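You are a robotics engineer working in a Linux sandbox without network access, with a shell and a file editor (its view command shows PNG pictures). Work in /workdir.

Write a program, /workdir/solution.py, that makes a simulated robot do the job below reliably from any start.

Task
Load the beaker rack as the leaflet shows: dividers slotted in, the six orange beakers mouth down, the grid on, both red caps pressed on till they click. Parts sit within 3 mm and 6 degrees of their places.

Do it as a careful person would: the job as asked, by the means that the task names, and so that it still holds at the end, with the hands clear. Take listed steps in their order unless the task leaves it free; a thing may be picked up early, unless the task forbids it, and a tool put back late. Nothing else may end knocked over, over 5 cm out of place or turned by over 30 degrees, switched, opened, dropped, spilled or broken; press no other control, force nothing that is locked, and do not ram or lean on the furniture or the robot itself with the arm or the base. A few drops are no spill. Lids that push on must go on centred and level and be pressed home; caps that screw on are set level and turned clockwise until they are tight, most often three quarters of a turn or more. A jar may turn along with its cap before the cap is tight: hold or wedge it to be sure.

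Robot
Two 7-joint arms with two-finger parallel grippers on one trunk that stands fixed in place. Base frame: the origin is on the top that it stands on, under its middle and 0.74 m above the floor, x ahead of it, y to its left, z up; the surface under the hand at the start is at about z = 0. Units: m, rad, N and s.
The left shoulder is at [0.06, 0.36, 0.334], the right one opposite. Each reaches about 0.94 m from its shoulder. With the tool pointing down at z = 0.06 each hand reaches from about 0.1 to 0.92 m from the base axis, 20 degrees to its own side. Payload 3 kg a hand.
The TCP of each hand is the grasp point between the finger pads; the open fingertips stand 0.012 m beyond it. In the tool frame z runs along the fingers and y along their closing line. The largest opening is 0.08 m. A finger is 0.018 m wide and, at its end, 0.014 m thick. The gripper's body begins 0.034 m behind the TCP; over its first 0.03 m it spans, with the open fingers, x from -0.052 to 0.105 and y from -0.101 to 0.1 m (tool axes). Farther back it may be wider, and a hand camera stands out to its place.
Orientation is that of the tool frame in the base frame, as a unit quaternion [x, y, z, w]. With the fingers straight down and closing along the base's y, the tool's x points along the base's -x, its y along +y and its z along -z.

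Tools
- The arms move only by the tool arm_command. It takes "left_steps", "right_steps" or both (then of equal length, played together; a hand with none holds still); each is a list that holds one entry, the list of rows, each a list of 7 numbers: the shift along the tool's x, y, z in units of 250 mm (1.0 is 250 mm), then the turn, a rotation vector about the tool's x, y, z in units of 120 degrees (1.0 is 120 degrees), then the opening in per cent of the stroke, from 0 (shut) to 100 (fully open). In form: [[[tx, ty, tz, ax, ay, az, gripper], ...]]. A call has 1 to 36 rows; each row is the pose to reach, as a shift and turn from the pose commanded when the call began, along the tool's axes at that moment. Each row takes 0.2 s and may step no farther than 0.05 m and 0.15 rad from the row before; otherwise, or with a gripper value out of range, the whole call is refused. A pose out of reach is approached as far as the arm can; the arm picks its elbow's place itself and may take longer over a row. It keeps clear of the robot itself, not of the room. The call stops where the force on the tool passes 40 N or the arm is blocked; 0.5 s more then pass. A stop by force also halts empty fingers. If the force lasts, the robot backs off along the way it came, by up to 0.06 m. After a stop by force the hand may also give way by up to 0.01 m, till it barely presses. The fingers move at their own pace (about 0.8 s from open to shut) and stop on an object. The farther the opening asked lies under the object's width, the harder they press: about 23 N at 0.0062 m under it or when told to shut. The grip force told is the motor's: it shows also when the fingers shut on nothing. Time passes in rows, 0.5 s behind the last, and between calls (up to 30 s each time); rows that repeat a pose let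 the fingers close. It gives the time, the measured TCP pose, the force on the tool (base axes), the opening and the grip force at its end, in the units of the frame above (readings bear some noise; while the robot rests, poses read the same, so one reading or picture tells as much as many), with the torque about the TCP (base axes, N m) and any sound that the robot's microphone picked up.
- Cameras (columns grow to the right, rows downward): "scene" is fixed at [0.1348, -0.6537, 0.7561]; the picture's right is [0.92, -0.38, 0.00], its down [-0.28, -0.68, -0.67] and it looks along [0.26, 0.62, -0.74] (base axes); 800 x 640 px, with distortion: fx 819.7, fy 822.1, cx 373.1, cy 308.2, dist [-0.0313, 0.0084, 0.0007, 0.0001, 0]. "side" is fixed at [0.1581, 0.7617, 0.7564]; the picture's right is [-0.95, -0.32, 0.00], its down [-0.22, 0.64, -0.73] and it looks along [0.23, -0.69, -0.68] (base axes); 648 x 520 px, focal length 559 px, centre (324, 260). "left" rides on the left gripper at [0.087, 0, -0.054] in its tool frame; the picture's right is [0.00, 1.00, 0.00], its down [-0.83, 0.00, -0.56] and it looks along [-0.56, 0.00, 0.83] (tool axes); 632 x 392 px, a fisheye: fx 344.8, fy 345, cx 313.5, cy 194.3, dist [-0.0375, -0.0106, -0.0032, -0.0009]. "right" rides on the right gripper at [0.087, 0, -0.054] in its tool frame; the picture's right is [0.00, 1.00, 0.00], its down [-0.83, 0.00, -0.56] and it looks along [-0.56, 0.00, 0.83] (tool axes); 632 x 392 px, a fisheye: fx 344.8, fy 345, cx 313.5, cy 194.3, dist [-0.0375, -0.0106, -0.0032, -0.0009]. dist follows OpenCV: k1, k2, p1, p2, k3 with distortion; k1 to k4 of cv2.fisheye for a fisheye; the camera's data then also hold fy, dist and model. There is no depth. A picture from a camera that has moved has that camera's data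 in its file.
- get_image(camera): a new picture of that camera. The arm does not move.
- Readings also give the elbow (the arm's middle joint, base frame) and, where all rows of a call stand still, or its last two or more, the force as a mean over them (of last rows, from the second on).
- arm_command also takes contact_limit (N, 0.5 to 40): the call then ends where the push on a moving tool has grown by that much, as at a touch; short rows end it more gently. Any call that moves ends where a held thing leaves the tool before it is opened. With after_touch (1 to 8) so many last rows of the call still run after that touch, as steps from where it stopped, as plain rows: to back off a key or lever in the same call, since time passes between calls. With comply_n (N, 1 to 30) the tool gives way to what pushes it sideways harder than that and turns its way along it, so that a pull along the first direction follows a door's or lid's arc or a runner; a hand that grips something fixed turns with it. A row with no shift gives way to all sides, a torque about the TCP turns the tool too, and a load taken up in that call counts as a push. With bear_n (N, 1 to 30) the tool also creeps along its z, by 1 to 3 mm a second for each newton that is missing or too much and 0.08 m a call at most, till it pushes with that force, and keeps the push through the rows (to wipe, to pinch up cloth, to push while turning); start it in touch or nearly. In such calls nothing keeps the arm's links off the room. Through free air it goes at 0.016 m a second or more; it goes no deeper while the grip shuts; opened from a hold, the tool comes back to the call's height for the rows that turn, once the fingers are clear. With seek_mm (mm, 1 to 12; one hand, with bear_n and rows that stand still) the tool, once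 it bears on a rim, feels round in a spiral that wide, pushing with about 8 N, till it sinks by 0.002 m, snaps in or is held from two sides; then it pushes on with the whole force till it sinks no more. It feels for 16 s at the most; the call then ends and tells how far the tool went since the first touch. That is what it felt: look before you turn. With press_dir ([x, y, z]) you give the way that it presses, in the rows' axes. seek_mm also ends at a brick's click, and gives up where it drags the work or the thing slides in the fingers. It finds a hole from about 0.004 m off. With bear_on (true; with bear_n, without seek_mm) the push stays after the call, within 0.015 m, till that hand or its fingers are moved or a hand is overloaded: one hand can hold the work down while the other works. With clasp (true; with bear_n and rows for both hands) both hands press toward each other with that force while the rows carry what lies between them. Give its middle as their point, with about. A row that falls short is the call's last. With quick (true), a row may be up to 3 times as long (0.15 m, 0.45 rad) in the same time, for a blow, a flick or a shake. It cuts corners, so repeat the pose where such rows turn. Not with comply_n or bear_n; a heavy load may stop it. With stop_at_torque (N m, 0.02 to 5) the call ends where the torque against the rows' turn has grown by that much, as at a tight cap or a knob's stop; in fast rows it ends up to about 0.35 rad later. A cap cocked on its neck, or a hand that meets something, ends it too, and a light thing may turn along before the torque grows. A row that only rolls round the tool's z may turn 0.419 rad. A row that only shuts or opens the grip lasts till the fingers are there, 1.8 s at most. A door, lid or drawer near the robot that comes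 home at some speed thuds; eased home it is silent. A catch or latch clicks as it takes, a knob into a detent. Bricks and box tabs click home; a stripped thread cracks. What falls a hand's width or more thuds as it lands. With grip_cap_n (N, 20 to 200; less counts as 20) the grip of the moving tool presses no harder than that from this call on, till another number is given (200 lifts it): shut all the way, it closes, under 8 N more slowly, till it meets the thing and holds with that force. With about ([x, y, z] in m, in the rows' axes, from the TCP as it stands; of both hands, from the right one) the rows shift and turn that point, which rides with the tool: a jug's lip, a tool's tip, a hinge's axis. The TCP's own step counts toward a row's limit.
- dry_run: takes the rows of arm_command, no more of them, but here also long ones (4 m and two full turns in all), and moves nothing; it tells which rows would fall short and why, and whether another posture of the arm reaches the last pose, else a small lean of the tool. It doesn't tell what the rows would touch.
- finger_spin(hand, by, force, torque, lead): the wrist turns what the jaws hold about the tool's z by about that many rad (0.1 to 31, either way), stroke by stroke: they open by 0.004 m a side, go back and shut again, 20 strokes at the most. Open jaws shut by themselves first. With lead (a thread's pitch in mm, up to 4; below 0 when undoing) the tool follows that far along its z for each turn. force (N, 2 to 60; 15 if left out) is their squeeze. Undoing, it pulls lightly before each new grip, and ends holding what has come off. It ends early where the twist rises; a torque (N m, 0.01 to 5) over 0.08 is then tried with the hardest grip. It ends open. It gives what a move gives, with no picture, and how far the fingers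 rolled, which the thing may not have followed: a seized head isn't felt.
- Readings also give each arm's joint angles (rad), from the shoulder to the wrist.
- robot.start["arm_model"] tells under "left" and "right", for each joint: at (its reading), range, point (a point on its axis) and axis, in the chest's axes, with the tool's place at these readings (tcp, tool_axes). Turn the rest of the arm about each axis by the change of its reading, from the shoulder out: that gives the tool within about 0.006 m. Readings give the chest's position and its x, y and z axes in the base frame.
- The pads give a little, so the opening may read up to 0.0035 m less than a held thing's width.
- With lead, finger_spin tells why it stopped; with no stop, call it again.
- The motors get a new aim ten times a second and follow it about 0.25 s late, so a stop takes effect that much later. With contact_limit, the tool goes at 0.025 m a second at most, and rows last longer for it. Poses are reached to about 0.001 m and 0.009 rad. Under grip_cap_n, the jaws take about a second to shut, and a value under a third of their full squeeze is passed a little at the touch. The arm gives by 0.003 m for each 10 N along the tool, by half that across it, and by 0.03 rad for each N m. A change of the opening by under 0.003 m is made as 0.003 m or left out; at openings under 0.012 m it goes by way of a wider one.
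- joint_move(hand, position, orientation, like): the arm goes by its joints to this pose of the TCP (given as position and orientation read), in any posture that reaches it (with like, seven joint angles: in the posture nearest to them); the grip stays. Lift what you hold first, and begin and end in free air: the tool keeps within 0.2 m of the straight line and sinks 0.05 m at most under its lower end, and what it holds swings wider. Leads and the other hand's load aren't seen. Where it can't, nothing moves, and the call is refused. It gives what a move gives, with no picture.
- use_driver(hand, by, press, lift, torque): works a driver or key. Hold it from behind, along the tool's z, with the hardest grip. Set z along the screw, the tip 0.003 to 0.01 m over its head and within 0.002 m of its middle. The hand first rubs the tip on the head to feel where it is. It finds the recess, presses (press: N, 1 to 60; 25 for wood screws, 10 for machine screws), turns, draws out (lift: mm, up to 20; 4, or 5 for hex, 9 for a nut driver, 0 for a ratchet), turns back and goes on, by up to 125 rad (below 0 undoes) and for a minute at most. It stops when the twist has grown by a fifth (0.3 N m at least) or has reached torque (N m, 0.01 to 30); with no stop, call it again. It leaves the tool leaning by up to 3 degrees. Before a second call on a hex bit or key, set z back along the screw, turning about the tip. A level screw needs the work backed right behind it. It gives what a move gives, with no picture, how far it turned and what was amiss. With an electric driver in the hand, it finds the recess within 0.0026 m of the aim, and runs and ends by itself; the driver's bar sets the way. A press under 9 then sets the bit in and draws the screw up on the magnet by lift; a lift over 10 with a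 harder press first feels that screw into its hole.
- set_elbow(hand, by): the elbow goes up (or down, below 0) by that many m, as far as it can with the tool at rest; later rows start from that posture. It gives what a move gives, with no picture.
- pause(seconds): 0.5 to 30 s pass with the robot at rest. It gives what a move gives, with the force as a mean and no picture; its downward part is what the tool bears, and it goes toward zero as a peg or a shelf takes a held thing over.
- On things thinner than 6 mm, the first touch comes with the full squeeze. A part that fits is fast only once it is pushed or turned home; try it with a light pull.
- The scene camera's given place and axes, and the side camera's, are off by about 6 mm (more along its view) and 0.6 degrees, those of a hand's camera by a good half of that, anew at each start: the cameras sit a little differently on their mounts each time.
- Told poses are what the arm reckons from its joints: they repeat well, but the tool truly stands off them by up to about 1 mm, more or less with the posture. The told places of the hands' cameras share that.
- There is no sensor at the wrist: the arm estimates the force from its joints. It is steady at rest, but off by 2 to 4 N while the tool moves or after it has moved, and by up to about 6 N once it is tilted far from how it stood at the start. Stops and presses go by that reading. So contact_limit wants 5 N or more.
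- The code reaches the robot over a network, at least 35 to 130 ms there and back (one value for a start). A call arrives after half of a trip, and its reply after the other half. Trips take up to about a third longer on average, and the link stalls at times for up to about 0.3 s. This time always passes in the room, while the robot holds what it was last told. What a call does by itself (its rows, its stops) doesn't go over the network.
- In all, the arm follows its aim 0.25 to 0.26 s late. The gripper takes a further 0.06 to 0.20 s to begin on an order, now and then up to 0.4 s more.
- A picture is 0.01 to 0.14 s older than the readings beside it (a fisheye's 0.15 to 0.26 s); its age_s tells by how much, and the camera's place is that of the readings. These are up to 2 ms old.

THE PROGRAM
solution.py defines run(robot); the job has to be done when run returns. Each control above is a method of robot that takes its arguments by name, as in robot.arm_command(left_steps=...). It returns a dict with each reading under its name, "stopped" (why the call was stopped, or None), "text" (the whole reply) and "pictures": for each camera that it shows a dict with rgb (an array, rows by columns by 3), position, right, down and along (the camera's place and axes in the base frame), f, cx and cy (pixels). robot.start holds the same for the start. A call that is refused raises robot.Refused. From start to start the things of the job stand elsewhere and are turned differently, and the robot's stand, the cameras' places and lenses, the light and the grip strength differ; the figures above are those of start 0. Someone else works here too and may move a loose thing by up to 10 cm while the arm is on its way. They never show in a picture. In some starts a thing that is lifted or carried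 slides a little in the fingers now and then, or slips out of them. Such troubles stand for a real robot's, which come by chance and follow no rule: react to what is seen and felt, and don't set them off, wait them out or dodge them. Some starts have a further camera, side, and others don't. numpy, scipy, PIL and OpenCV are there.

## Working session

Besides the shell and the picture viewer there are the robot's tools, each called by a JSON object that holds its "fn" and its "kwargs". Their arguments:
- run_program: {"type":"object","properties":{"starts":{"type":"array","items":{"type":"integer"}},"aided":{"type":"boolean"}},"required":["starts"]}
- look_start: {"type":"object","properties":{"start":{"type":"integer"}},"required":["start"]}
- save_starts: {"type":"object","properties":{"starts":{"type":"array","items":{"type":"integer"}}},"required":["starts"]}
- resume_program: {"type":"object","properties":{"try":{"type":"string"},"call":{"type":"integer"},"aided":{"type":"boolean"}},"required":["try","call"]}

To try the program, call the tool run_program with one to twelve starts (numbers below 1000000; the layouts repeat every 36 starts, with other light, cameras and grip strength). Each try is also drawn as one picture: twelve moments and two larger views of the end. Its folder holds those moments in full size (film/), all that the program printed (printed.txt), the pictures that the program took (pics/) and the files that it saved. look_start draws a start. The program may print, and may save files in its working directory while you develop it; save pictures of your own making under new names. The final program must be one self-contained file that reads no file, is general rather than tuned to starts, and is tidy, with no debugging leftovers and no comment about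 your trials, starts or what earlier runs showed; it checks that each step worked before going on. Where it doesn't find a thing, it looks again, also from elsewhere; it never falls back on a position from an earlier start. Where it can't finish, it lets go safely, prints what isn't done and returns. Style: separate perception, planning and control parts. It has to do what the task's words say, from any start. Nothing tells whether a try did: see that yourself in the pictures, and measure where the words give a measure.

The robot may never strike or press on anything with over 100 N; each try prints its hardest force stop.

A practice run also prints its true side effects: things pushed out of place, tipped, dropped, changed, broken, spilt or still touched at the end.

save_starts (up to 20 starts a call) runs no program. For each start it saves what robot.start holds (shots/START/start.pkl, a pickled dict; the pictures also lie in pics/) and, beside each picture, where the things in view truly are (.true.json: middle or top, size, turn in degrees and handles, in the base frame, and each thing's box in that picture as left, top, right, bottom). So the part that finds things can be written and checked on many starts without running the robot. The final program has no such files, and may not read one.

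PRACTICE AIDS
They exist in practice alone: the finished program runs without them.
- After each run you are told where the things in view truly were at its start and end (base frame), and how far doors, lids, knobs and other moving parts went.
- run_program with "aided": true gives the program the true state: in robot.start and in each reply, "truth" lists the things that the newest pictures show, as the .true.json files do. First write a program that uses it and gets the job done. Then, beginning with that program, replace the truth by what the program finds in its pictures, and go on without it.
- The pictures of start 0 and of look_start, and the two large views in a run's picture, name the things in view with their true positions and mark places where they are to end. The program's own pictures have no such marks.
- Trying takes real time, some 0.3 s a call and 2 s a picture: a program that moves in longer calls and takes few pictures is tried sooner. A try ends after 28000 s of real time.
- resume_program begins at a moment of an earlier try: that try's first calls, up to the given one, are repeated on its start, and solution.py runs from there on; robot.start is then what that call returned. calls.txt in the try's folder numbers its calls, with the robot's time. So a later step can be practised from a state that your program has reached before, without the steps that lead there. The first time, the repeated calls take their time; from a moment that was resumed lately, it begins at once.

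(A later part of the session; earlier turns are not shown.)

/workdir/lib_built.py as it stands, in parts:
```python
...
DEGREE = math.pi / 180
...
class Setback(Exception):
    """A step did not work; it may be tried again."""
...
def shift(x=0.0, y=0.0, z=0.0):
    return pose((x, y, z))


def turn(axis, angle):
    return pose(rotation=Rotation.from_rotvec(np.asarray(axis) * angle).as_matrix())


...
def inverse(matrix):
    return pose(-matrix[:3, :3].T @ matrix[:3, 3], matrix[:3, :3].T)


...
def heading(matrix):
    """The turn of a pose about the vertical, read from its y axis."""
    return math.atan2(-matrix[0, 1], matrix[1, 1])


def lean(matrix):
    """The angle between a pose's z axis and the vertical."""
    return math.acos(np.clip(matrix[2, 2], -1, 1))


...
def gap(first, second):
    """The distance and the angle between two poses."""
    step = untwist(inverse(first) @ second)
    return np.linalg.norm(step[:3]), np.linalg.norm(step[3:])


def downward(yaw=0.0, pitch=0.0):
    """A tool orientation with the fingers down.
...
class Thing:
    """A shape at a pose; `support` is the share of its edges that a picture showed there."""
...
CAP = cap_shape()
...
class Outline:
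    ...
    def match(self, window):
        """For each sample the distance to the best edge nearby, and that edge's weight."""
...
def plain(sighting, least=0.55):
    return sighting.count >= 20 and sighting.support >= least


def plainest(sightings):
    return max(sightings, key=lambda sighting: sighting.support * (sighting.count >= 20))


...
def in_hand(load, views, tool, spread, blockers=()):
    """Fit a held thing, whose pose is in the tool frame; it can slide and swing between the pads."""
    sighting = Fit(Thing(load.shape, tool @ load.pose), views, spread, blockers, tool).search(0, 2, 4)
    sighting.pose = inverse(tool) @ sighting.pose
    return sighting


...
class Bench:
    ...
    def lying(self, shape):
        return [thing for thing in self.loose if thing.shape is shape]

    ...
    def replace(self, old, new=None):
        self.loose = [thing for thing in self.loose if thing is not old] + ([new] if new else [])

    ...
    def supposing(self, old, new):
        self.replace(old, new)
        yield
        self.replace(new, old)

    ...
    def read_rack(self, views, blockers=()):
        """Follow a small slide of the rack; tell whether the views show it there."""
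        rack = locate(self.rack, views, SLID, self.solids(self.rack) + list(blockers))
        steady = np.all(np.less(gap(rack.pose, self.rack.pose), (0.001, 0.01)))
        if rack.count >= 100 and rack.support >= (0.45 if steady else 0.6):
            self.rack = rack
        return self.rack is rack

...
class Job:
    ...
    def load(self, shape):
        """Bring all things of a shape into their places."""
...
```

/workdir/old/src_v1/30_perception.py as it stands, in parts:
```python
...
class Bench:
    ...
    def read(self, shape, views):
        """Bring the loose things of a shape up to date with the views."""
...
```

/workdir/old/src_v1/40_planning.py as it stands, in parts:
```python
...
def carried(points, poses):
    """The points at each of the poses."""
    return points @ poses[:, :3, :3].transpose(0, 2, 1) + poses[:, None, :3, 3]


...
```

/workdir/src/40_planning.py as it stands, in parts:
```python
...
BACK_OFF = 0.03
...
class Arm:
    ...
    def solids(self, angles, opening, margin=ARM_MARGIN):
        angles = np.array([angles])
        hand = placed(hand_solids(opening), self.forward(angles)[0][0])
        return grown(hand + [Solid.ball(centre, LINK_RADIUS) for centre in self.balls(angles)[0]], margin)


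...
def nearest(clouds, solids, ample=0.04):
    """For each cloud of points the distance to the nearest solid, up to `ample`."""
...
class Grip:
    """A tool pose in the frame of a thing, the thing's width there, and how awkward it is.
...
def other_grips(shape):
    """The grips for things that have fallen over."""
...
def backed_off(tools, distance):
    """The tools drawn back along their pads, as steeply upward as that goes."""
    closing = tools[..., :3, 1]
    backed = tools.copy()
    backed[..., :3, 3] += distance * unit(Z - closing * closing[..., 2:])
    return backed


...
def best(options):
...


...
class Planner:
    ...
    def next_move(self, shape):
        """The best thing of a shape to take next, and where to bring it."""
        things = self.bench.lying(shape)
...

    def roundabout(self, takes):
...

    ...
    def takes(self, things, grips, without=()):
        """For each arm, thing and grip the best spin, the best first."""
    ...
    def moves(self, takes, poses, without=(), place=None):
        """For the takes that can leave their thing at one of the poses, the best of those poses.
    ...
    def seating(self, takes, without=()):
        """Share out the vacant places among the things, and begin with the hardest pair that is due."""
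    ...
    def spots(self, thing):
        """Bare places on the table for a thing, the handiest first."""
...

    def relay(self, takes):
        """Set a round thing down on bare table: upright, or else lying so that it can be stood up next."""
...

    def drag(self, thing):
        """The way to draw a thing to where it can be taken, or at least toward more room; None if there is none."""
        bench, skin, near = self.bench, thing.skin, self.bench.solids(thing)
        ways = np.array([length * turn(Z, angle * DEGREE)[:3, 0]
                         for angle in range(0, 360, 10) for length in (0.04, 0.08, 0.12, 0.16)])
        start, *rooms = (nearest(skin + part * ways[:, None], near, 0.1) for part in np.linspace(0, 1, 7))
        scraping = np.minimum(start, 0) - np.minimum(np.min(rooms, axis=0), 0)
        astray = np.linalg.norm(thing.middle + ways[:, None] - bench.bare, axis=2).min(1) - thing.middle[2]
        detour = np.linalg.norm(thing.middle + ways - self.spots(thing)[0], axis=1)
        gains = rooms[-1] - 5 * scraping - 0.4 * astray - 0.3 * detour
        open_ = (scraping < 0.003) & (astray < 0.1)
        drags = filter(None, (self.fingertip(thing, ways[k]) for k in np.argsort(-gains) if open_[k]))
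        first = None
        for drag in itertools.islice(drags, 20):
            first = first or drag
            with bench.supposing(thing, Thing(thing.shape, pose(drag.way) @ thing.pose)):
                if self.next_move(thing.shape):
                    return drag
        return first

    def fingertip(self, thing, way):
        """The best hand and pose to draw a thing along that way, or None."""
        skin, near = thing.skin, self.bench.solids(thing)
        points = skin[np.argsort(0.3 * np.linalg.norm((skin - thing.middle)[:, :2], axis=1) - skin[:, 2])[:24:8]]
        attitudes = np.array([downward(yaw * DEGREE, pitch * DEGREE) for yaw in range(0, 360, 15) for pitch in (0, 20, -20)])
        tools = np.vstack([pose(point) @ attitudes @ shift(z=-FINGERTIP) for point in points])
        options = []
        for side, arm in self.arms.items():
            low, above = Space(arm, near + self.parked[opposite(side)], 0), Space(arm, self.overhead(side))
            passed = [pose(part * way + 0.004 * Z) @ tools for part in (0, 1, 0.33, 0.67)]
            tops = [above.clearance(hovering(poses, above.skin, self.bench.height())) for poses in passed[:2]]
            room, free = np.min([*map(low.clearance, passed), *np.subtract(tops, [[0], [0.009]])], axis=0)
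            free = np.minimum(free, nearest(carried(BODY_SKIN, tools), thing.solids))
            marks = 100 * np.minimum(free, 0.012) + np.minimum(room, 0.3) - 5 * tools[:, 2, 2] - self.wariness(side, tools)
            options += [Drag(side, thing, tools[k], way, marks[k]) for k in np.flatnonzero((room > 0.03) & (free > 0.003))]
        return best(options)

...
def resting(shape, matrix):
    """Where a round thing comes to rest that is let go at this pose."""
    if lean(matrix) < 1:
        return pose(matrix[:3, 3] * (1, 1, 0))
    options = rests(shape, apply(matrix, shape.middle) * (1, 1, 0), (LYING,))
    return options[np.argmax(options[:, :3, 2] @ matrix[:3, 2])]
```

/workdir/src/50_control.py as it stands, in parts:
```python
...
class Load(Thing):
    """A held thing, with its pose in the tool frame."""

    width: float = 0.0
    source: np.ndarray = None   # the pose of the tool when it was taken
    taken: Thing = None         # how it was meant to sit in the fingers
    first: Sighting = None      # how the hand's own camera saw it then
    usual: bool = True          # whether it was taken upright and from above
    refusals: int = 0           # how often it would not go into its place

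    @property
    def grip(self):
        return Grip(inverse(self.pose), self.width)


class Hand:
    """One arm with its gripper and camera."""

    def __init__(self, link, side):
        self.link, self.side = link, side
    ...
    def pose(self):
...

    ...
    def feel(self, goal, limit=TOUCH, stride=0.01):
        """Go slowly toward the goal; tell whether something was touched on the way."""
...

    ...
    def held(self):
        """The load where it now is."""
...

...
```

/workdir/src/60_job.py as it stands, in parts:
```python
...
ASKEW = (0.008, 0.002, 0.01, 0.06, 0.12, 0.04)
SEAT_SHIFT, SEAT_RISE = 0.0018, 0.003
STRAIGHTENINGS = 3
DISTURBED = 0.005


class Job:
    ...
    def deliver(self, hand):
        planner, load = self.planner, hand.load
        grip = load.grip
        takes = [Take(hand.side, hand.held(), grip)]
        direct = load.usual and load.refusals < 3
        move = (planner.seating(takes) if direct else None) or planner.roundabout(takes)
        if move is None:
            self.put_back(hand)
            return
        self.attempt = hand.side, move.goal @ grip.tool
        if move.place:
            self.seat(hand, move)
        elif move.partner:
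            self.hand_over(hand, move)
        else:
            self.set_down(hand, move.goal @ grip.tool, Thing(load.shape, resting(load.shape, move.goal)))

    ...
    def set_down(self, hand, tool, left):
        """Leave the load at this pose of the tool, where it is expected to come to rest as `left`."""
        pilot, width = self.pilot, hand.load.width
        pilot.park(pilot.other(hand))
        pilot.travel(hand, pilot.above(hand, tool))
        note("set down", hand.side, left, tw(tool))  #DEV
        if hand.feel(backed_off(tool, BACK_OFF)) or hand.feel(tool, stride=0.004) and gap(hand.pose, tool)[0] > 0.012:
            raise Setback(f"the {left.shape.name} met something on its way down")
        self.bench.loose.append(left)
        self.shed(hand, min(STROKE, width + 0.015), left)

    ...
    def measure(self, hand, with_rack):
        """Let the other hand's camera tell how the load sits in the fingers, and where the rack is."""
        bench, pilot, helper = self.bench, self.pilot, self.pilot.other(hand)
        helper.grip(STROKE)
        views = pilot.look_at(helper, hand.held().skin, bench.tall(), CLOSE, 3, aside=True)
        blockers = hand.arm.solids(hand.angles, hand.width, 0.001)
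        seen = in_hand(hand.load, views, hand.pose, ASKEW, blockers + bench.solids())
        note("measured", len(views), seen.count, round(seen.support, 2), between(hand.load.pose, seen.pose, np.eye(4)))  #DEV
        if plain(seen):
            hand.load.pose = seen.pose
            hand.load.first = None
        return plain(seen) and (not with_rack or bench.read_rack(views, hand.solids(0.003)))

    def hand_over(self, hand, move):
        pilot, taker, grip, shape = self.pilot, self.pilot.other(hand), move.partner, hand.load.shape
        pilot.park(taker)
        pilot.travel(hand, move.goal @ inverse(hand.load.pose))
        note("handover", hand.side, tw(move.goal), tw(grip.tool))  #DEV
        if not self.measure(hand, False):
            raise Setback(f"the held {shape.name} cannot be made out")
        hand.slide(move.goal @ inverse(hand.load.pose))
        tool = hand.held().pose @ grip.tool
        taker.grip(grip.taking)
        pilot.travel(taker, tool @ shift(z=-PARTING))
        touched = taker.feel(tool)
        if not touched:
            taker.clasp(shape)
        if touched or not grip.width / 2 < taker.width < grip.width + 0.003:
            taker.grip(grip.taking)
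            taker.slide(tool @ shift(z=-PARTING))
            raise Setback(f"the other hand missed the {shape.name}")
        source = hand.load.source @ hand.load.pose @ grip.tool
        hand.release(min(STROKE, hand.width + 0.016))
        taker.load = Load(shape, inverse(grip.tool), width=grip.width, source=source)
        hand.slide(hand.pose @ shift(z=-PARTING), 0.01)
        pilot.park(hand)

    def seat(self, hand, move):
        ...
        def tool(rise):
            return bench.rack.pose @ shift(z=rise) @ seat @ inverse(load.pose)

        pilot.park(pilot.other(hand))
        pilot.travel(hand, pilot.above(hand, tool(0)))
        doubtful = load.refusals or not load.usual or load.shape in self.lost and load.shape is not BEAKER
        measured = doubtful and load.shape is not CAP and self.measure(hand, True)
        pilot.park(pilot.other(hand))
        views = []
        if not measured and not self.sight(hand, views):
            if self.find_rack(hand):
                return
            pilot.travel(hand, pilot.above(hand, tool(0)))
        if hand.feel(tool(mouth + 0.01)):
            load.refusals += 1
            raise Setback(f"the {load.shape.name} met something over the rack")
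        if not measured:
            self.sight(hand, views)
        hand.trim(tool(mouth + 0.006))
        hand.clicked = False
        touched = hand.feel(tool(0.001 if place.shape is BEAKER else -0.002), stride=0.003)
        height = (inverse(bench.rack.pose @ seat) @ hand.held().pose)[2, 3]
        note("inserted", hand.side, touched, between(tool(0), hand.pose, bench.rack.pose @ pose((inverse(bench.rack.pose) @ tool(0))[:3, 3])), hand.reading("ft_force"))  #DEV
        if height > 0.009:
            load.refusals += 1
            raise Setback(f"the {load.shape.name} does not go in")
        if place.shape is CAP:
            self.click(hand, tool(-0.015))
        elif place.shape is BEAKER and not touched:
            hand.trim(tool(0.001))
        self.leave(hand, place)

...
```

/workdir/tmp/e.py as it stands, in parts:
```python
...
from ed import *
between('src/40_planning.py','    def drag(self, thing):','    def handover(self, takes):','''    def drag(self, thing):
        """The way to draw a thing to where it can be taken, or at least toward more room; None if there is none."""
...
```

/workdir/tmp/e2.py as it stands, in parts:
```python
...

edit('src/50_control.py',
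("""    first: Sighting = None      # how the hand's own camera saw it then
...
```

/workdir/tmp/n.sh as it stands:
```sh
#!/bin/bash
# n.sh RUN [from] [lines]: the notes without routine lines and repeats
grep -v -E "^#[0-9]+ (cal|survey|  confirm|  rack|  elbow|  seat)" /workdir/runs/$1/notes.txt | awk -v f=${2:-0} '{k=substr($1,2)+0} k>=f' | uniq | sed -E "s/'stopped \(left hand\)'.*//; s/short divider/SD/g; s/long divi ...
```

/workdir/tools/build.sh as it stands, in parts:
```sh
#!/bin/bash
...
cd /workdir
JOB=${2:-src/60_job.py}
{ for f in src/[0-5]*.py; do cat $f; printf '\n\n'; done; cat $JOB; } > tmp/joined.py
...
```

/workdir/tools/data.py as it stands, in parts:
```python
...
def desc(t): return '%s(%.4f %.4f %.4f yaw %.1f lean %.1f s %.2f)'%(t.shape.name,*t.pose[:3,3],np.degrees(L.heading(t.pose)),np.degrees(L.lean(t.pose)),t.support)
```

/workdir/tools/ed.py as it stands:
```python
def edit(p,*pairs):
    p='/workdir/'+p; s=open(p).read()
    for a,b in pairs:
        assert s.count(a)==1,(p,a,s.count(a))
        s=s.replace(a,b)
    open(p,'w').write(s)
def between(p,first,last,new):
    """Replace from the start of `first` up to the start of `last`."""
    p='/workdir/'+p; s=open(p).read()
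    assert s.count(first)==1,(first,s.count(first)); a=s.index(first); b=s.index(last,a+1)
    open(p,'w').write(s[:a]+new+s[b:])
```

```bash
cd /workdir; W=150 tmp/n.sh 026_start22 58 300 | grep -v -E "stopped| move " | head -60; tail -3 runs/026_start22/printed.txt; echo; for x in "026_start13 60 125" "026_start35 60 110" "026_start4 135 190" "024_start34 60 110"; do set -- $x; echo == $1; awk -v a=$2 -v b=$3 '{k=substr($1,2)+0} k>=a&&k<=b' runs/$1/notes.txt | grep -v -E "elbow|stopped| move |confirm" | cut -c1-140; done
```

```text
#62 pick right LD(0.3346 0.2283 0.0079 y-0.0 l0.2 s0.88) moved [-0.7 0.0 -0.1 -0.0 0.2 -0.1] grip [0.0 0.0 49.0 -0.0 -172.0 -0.0]
#68 gripped 0.0038 21.8
#69 SETBACK the LD is lost [334.  228.5 194.4]
#83 suspect LD(0.1006 0.1438 0.1339 y-21.6 l41.1 s0.82) LD(0.1010 0.1405 0.1362 y-23.9 l42.8 s0.54) 341
#97   close LD(0.0906 0.1749 0.1782 y158.1 l139.3 s0.34) 961
#97 suspect LD(0.1004 0.1605 0.1763 y-13.3 l149.0 s0.82) LD(0.1158 0.1372 0.1362 y165.9 l32.9 s0.48) 340
#110   close LD(0.1001 0.1643 0.1820 y-13.6 l148.7 s0.33) 1028
#110 search [0.3 0.2 0. ]
#123 suspect LD(0.3598 0.5293 0.0033 y-0.0 l44.6 s0.63) LD(0.3573 0.4918 0.0367 y-178.5 l132.7 s0.71) 657
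#133   close LD(0.3600 0.5313 -0.0052 y1.4 l43.9 s0.48) 1755
#133 suspect LD(0.3081 0.2213 0.0745 y-174.5 l157.5 s0.47) LD(0.3082 0.2187 0.0796 y-174.7 l158.5 s0.64) 581
#145   close LD(0.3075 0.2198 0.0846 y-174.7 l158.8 s0.46) 1198
#145 suspect LD(0.3812 0.4694 0.0827 y-3.7 l94.1 s0.56) LD(0.3302 0.4769 0.0767 y178.9 l84.4 s0.76) 599
#158   close LD(0.3913 0.4726 0.0811 y-1.4 l95.7 s0.49) 1247
#158 search [0.5 0.3 0. ]
#171 suspect LD(-0.0518 0.1830 0.1293 y178.8 l58.6 s0.82) LD(-0.0528 0.1889 0.1290 y-177.9 l59.4 s0.40) 405
#175   close LD(-0.0582 0.1757 0.1310 y179.4 l58.5 s0.34) 700
#175 suspect LD(0.3961 0.4993 0.0355 y179.2 l137.1 s0.69) LD(0.3936 0.4940 0.0388 y177.6 l137.4 s0.57) 512
#186   close LD(0.3925 0.5331 -0.0035 y-2.6 l43.4 s0.44) 1678
#186 suspect LD(-0.0395 0.4877 0.1403 y-0.3 l125.5 s0.51) LD(-0.0452 0.5310 0.1016 y178.7 l55.7 s0.53) 417
#198   close LD(-0.0394 0.5315 0.1058 y-179.3 l57.0 s0.29) 1283
#198 search [0.2 0.3 0. ]
#213 suspect LD(-0.0198 0.1380 0.1928 y-0.3 l73.5 s0.63) LD(-0.0740 0.1429 0.2122 y179.0 l109.7 s0.56) 135
#225   close LD(-0.0741 0.1431 0.2119 y178.6 l110.2 s0.33) 836
#225 suspect LD(0.3095 0.2122 0.1024 y0.9 l100.0 s0.25) LD(0.3152 0.2090 0.1021 y0.2 l100.4 s0.75) 239
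#239   close LD(0.3117 0.2091 0.1011 y0.3 l101.2 s0.50) 906
#239 suspect LD(0.4336 0.2392 0.0088 y179.9 l16.0 s0.38) LD(0.4243 0.2413 0.0057 y-179.8 l16.6 s0.59) 480
#249   close LD(0.4182 0.2398 0.0103 y-179.7 l16.6 s0.38) 1351
#249 search [0.2 0.1 0. ]
#264 suspect LD(0.2268 -0.0128 0.1621 y152.9 l105.0 s0.38) LD(0.2473 -0.0636 0.1533 y-41.3 l81.0 s0.47) 530
#274   close LD(0.2474 -0.0686 0.1518 y-32.7 l76.9 s0.31) 1361
#274 search [0.5 0.  0. ]
#287 suspect LD(0.4140 0.2250 0.0579 y-179.3 l163.8 s0.41) LD(0.4095 0.2269 0.0562 y-179.5 l163.8 s0.67) 465
#297   close LD(0.3962 0.2374 0.0096 y0.6 l16.7 s0.56) 1405
#297 suspect LD(0.3477 0.2195 0.0700 y-178.5 l156.9 s0.24) LD(0.3441 0.2237 0.0663 y-179.4 l162.8 s0.66) 475
#309   close LD(0.3387 0.2358 0.0187 y0.5 l18.9 s0.52) 1362
#309 suspect LD(0.3889 0.2239 0.0621 y-179.4 l162.6 s0.37) LD(0.3914 0.2232 0.0679 y-179.8 l160.7 s0.72) 478
#319   close LD(0.3797 0.2388 0.0138 y0.1 l19.2 s0.55) 1436
#319 search [0.2 0.  0. ]
#333 search [ 0.5 -0.3  0. ] LD(0.3362 0.2114 0.0080 y-175.6 l0.0 s0.65)
#340 pick right LD(0.3464 0.2218 0.0083 y-177.4 l0.8 s0.88) moved [-10.9 -9.6 0.3 -0.8 -0.2 -1.7] grip [0.0 0.0 49.0 -0.0 -172.0 -0.0]
#346 gripped 0.0042 22.5
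#353 inserted right True [-0.0 0.0 19.6 0.3 -0.0 -0.3] [-1.8, 0.0, 1.3]
#353 SETBACK the LD does not go in [185.5  76.7  76.7]
#362 measured 2 203 0.86 [8.4 -0.8 -8.7 1.6 -8.7 -0.9]
#367 inserted right True [0.5 -0.2 22.0 -0.1 0.2 0.2] [-0.1, 0.0, 0.5]
#367 SETBACK the LD does not go in [183.2  80.   68.3]
#379 measured 3 251 0.55 [4.3 0.1 -12.0 1.2 7.2 0.8]
#388 inserted right True [0.1 0.1 22.1 0.1 -0.1 0.1] [-0.2, -1.0, 0.5]
#388 SETBACK the LD does not go in [183.2  78.6  68.4]
#400 measured 3 261 0.58 [2.4 0.5 -12.5 2.5 7.5 0.5]
#408 inserted right True [0.6 -0.2 34.1 -0.1 0.1 -0.2] [0.2, 0.1, 2.0]
#408 SETBACK the LD does not go in [182.8  79.4  67.7]
#419 measured 2 301 0.46 [1.7 -2.8 0.9 -3.7 8.5 -0.8]
#428 inserted right True [1.0 0.1 34.3 -0.1 0.1 0.0] [-0.4, 0.8, 1.5]
#428 SETBACK the LD does not go in [182.   79.5  67.9]
#439 measured 2 301 0.48 [1.2 -2.0 1.6 -3.2 8.7 0.2]
#451 inserted right True [0.9 -0.7 34.1 -0.1 0.0 0.3] [-0.2, -0.6, -0.2]
#451 SETBACK the LD does not go in [182.1  79.3  67.7]
#462 measured 2 257 0.43 [2.7 -0.2 -9.2 -0.2 0.1 0.6]
Stopped: the long divider does not go in.
Not done: 1 x long divider not in place; 2 x short divider not in place; 6 x beaker not in place; 1 x grid not in place; 2 x cap not in place

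== 026_start13
#64 pick right long divider(0.3352 0.1780 0.0064 y-0.2 l0.2 s0.98) moved [-1.5 0.8 -1.6 -0.1 0.0 -0.4] grip [0.0 0.0 49.0 -0.0 -172.0 -0.0]
#70 gripped 0.004 40.2
#73   rack 717 0.98 [-0.1 0.1 -0.0 -0.0 -0.0 0.0]
#75   rack 1410 0.96 [0.2 0.0 0.0 0.0 0.0 -0.0]
#80 inserted right True [0.1 -0.1 37.9 0.2 -0.3 -0.1] [-0.9, 0.5, -0.7]
#80 SETBACK the long divider does not go in [229.8 -19.5  95.9]
#93 measured 3 387 0.9 [0.5 -0.0 -1.6 0.1 0.2 0.1]
#93   rack 3135 0.76 [-0.3 -1.1 -0.0 -0.0 -0.0 0.1]
#99 inserted right True [0.5 -0.1 39.5 0.2 -0.1 0.0] [-1.5, 0.7, -0.4]
#99 SETBACK the long divider does not go in [230.8 -19.3  95.8]
#112 measured 3 381 0.87 [0.2 -0.4 -0.3 0.2 -0.2 0.0]
#112   rack 3137 0.77 [0.4 -0.7 -0.0 0.0 0.0 -0.1]
#117 inserted right True [0.1 -0.5 -0.6 0.1 0.3 0.1] [-0.3, -0.4, 0.1]
== 026_start35
#64 pick right long divider(0.3407 0.1779 0.0095 y-0.0 l0.3 s0.93) moved [5.5 -0.0 1.5 -0.2 0.3 -0.2] grip [0.0 0.0 49.0 -0.0 -172.0 -0.0]
#70 gripped 0.004 40.8
#73   rack 704 1 [0.1 0.0 -0.0 -0.0 0.0 -0.0]
#75   rack 1401 0.98 [0.1 -0.0 0.0 0.0 -0.0 0.0]
#80 inserted right True [0.7 -0.3 46.0 0.3 0.1 -0.1] [0.8, -0.7, 0.2]
#80 SETBACK the long divider does not go in [199.8  -2.7 102.7]
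#93 measured 3 417 0.87 [-5.6 1.1 0.9 0.1 -1.0 -0.4]
#93   rack 3209 0.87 [1.7 -0.7 -0.0 0.0 -0.0 0.2]
#98 inserted right True [0.8 -0.2 -0.0 0.1 0.1 -0.2] [1.1, -1.4, 1.4]
#108   rack 2734 0.93 [0.1 1.3 0.0 -0.0 0.0 -0.6]
#108   seat 0 813 0.84 [0.2 -0.1 0.2 0.1 0.0 0.0]
== 026_start4
#138 pick left short divider(0.3342 0.1821 0.0081 y180.0 l0.2 s0.95) moved [1.9 -0.8 0.1 0.1 -0.1 0.1] grip [-36.0 0.0 50.0 0.0 172.0 0.0]
#144 gripped 0.0039 27
#149   rack 843 0.87 [0.2 0.2 -0.0 0.0 -0.0 0.1]
#151   rack 1463 0.82 [-0.0 -0.1 0.0 0.0 -0.0 0.0]
#156 inserted left True [-0.9 -2.0 49.0 -0.5 -0.3 -0.4] [-1.8, -0.4, -0.2]
#156 SETBACK the short divider does not go in [ 167.9 -131.5  105.2]
#167 measured 2 303 0.89 [1.4 -0.1 9.3 0.1 11.0 -0.2]
#167   rack 1522 0.88 [-2.0 -0.6 0.0 -0.0 0.0 -1.7]
#174 inserted left True [0.7 0.8 0.2 0.2 -0.3 -0.2] [-0.9, -0.5, 0.9]
#186   rack 2133 0.85 [0.1 1.8 0.0 -0.0 0.0 -0.3]
#186   seat 2 424 0.85 [0.2 -0.6 0.9 0.1 -0.0 -0.1]
#186   seat 1 488 0.8 [1.0 0.1 1.0 0.0 -0.1 0.2]
== 024_start34
#64 pick left long divider(0.3349 -0.0218 0.0064 y-0.1 l0.1 s0.96) moved [0.3 0.5 -1.6 -0.0 0.1 -0.0] grip [-50.0 0.0 49.0 -0.0 -164.0 -0.0]
#70 gripped 0.0039 20.8
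#73   rack 755 0.93 [0.2 1.0 0.0 -0.0 0.0 -0.2]
#75   rack 1359 0.92 [-0.4 -0.1 0.0 -0.0 0.0 -0.0]
#78 inserted left True [-0.2 0.2 22.0 0.1 0.1 -0.1] [1.7, 0.9, 1.8]
#78 SETBACK the long divider does not go in [ 275.1 -183.3   78.4]
#90 measured 3 462 0.86 [-0.4 0.6 -1.6 -0.6 -5.5 -0.4]
#90   rack 3135 0.81 [-4.0 -1.9 -0.0 0.0 -0.0 0.0]
#95 inserted left True [-0.6 -0.2 0.3 0.2 0.0 -0.1] [-0.6, 0.6, 1.7]
#108   rack 2771 0.92 [0.4 1.1 0.0 -0.0 0.0 -0.3]
#108   placed 641 0.88 [-0.4  0.3  0.4  0.1  0.1 -0.1]
```

```bash
cd /workdir; export PYTHONPATH=$PYTHONPATH:/workdir:/workdir/tools OMP_NUM_THREADS=1 OPENBLAS_NUM_THREADS=1; cat > tmp/slips.py <<'E'
import pickle,glob,sys,re,numpy as np
np.set_printoptions(precision=0,suppress=True)
for pre in sys.argv[1:]:
  for f in sorted(glob.glob(f'runs/{pre}*/notes.txt')):
    N=open(f).read().split('\n'); lg=None
    for i,l in enumerate(N):
        m=re.match(r'#(\d+) SETBACK the (.*) is lost',l)
        if m and 'FORCED' not in N[i-1]:
            lg=lg or pickle.load(open(f.replace('notes.txt','log.pkl'),'rb')); k=int(m[1]); n,kw,r=lg[k]
            if n!='arm_command': continue
            side='left' if 'left_steps' in kw else 'right'
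            if 'left the tool' not in str(r['stopped']) and 'thud' not in str(r.get('heard')): continue
            prev=[e[2] for e in lg[:k] if side+'_position' in e[2]][-1]
            print(f.split('/')[1],k,m[2],'from',np.array(prev[side+'_position'])*1e3,'to',np.array(r[side+'_position'])*1e3,str(r['stopped'])[:8],'of',len(kw[side+'_steps'][0]))
E
python3 tmp/slips.py 024 026 027 028 029 030 031 032 033
```

```text
024_start0 387 grid from [479.  79.  21.] to [479.  78. 111.] stopped  of 15
024_start1 239 beaker from [ 299. -420.   80.] to [ 299. -420.  120.] stopped  of 15
024_start1 332 beaker from [ 303. -540.   81.] to [ 304. -540.  234.] stopped  of 15
024_start1 428 beaker from [ 379. -472.   37.] to [ 387. -466.   70.] stopped  of 15
024_start7 280 beaker from [ 457. -224.   74.] to [ 458. -224.  114.] stopped  of 15
024_start9 138 short divider from [362. 230.  58.] to [363. 230.  88.] stopped  of 14
026_start1 136 short divider from [372.  30. 202.] to [380. -59. 208.] stopped  of 10
026_start22 69 long divider from [334. 229.  57.] to [334. 228. 194.] stopped  of 14
026_start4 282 beaker from [ 192. -405.   80.] to [ 192. -406.  117.] stopped  of 15
028_start12 237 short divider from [298. 232. 202.] to [324. 183. 208.] stopped  of 23
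030_start15 387 cap from [543. 250.  16.] to [542. 250.  50.] stopped  of 15
033_start1 69 long divider from [349. -22.  57.] to [348. -22. 180.] stopped  of 14
033_start14 399 beaker from [ 467. -193.   73.] to [ 468. -194.  226.] stopped  of 15
033_start14 701 cap from [191. 126.  21.] to [191. 126.  57.] stopped  of 15
033_start26 107 short divider from [363. 282.  58.] to [363. 282. 128.] stopped  of 14
```

```bash
cd /workdir; export PYTHONPATH=$PYTHONPATH:/workdir:/workdir/tools OMP_NUM_THREADS=1 OPENBLAS_NUM_THREADS=1; python3 - <<'E'
from ed import *
edit('src/40_planning.py',
("""    def drag(self, thing):""","""    def shelving(self, takes):
        \"\"\"Set a divider or the grid down upright on bare table, wherever there is room for it.\"\"\"
        thing = takes[0].thing
        poses = np.array([pose(spot) @ turn(Z, yaw * DEGREE) for spot in self.spots(thing)[:36:3] for yaw in range(0, 360, 30)])
        poses = poses[nearest(carried(thing.shape.skin, poses), self.bench.solids(thing)) > 0.02]
        return best(self.moves(takes, poses)) if len(poses) else None

    def drag(self, thing):"""),
('''    """Where a round thing comes to rest that is let go at this pose."""
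    if lean(matrix) < 1:
        return pose(matrix[:3, 3] * (1, 1, 0))
''','''    """Where a thing comes to rest that is let go at this pose: upright, or rolled onto its side."""
    if lean(matrix) < 1:
        return pose(matrix[:3, 3] * (1, 1, 0)) @ turn(Z, heading(matrix))
'''),
("for yaw in range(0, 360, 15) for pitch in (0, 20, -20)])","\n                              for yaw in range(0, 360, 15) for pitch in (0, 20, -20, 40, -40)])"),
("attitudes = np.array([downward(yaw * DEGREE, pitch * DEGREE) \n","attitudes = np.array([downward(yaw * DEGREE, pitch * DEGREE)\n"))
edit('src/60_job.py',
("STRAIGHTENINGS = 3\n","STRAIGHTENINGS = 3\nREFUSALS = 3\n"),
("""        direct = load.usual and load.refusals < 3
        move = (planner.seating(takes) if direct else None) or planner.roundabout(takes)
""","""        if load.refusals >= REFUSALS:
            move = planner.relay(takes) if load.shape.round else planner.shelving(takes)
        else:
            move = (planner.seating(takes) if load.usual else None) or planner.roundabout(takes)
"""),
("""        if hand.feel(backed_off(tool, BACK_OFF)) or hand.feel(tool, stride=0.004) and gap(hand.pose, tool)[0] > 0.012:
""","""        if not hand.feel(backed_off(tool, BACK_OFF)):
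            hand.feel(tool, stride=0.004)
        if gap(hand.pose, tool)[0] > (0.012 if left.shape.round else BACK_OFF + 0.02):
"""),
("""        seen = in_hand(hand.load, views, hand.pose, ASKEW, blockers + bench.solids())
""","""        swung = [Thing(hand.load.shape, turn(Y, angle) @ hand.load.pose) for angle in (0, 0.2, -0.2, 0.4, -0.4)]
        seen = plainest(in_hand(guess, views, hand.pose, ASKEW, blockers + bench.solids()) for guess in swung)
"""),
("""        if plain(seen):
            hand.load.pose = seen.pose
            hand.load.first = None
        return plain(seen) and (not with_rack or bench.read_rack(views, hand.solids(0.003)))
""","""        if not plain(seen, 0.62):
            return False
        hand.load.pose, hand.load.first = seen.pose, None
        return not with_rack or bench.read_rack(views, hand.solids(0.003))
"""),
("""        if not self.measure(hand, False):
            raise Setback(f"the held {shape.name} cannot be made out")
""","""        if not self.measure(hand, False):
            raise hand.load.refused("cannot be made out in the hand")
"""),
("""            raise Setback(f"the other hand missed the {shape.name}")
""","""            raise hand.load.refused("was missed by the other hand")
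"""),
("""            load.refusals += 1
            raise Setback(f"the {load.shape.name} met something over the rack")
""","""            raise load.refused("met something over the rack")
"""),
("""        height = (inverse(bench.rack.pose @ seat) @ hand.held().pose)[2, 3]
""","""        if place.shape is CAP and height() > JAMMED:
            hand.feel(tool(0.004), 16, 0.001)
"""),
("""        if height > 0.009:
            load.refusals += 1
            raise Setback(f"the {load.shape.name} does not go in")
""","""        if height() > JAMMED:
            raise load.refused("does not go in")
"""),
("""            return bench.rack.pose @ shift(z=rise) @ seat @ inverse(load.pose)
""","""            return bench.rack.pose @ shift(z=rise) @ seat @ inverse(load.pose)

        def height():
            return (inverse(bench.rack.pose @ seat) @ hand.held().pose)[2, 3]
"""),
("DISTURBED = 0.005\n","DISTURBED = 0.005\nJAMMED = 0.009\n"))
edit('src/50_control.py',
("""        return Grip(inverse(self.pose), self.width)
""","""        return Grip(inverse(self.pose), self.width)

    def refused(self, how):
        \"\"\"Count a failure to get rid of it, and give the setback.\"\"\"
        self.refusals += 1
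        return Setback(f"the {self.shape.name} {how}")
"""),
("""    refusals: int = 0           # how often it would not go into its place
""","""    refusals: int = 0
"""))
E
tools/build.sh; cat > tmp/d1.py <<'E'
from case import *
import time
for run,call,shape in (('033_start9',600,L.BEAKER),('033_start22',600,L.BEAKER)):
    bench,arms,pl,d=state.load(run,call)
    for t in bench.lying(shape):
        t0=time.time(); print(run,data.desc(t),t.middle*1e3,bool(pl.next_move(shape)), len(pl.takes([t],L.other_grips(shape))))
        g=pl.drag(t)
        if g:
            with bench.supposing(t,L.Thing(shape,L.pose(g.way)@t.pose)): print('  ',g.side,g.way*1e3,bool(pl.next_move(shape)),'%.0fs'%(time.time()-t0))
        else: print('   none','%.0fs'%(time.time()-t0))
E
python3 tmp/d1.py; python3 tmp/pics.py 033_start9 3 192-202
```

```text
033_start9 beaker(0.0688 -0.0473 0.0290 yaw 41.8 lean 94.0 s 0.00) [ 39.1 -73.9  26.2] False 0
   left [ 20.  -34.6   0. ] False 36s
033_start22 beaker(0.0345 0.1682 0.0292 yaw 135.7 lean 94.1 s 0.00) [ 63.1 140.3  26.3] False 0
   none 7s
[195, 199, 202]
```

View /workdir/tmp/a.png

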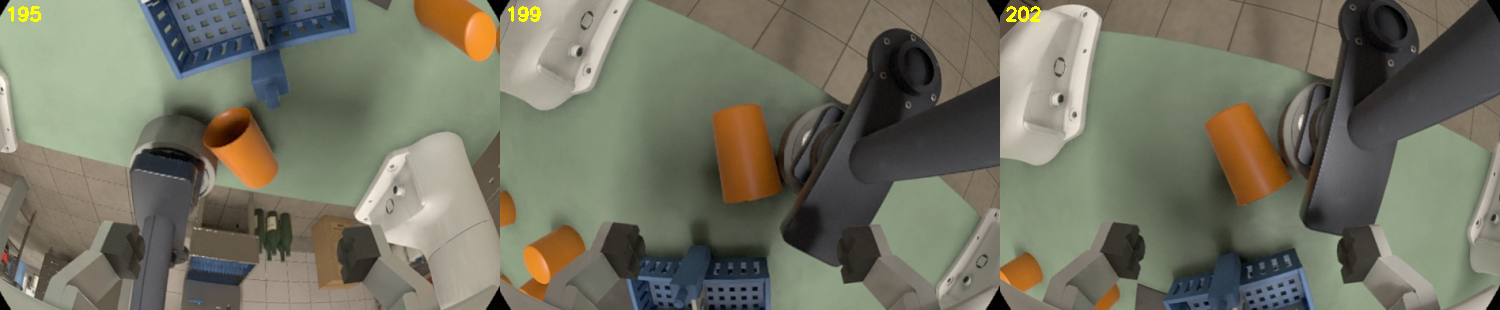

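```bash
cd /workdir; ls; wc -l src/*.py solution.py; cat tools/build.sh; ls runs | tail -20
```

```text
lib_built.py
old
pics
runs
shots
solution.py
src
start0
tmp
tools
    47 src/00_head.py
   169 src/10_geometry.py
   288 src/20_shapes.py
   692 src/30_perception.py
   689 src/40_planning.py
   278 src/50_control.py
   516 src/60_job.py
  2666 solution.py
  5345 total
#!/bin/bash
# build.sh [dev] [job file]: joins src/ into solution.py.  SET='python lines' and FROM='run call' are for dev builds.
cd /workdir
JOB=${2:-src/60_job.py}
{ for f in src/[0-5]*.py; do cat $f; printf '\n\n'; done; cat $JOB; } > tmp/joined.py
grep -v '#DEV$' tmp/joined.py > lib_built.py
if [ "$1" = dev ]; then python3 - <<'PY'
import os,pickle,base64
extra=os.environ.get('SET','')
if os.environ.get('FROM'):
    run,call=os.environ['FROM'].split(); states=pickle.load(open(f'runs/{run}/states.pkl','rb'))
    call=max(k for k in states if k<=int(call)); print('resume at call',call)
    extra+='\nRESUME = __import__("pickle").loads(__import__("base64").b64decode(%r))'%base64.b64encode(pickle.dumps(states[call]))
open('solution.py','w').write(open('tmp/joined.py').read()+open('tools/devlog.py').read().replace('#DROPS#',extra))
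PY
else cp lib_built.py solution.py; fi
python3 -c "import ast;ast.parse(open('solution.py').read());ast.parse(open('lib_built.py').read())"
032_start0
032_start11
032_start12
032_start19
032_start25
032_start3
032_start31
032_start6
033_start1
033_start14
033_start18
033_start22
033_start23
033_start26
033_start28
033_start29
033_start33
033_start35
033_start7
033_start9
```

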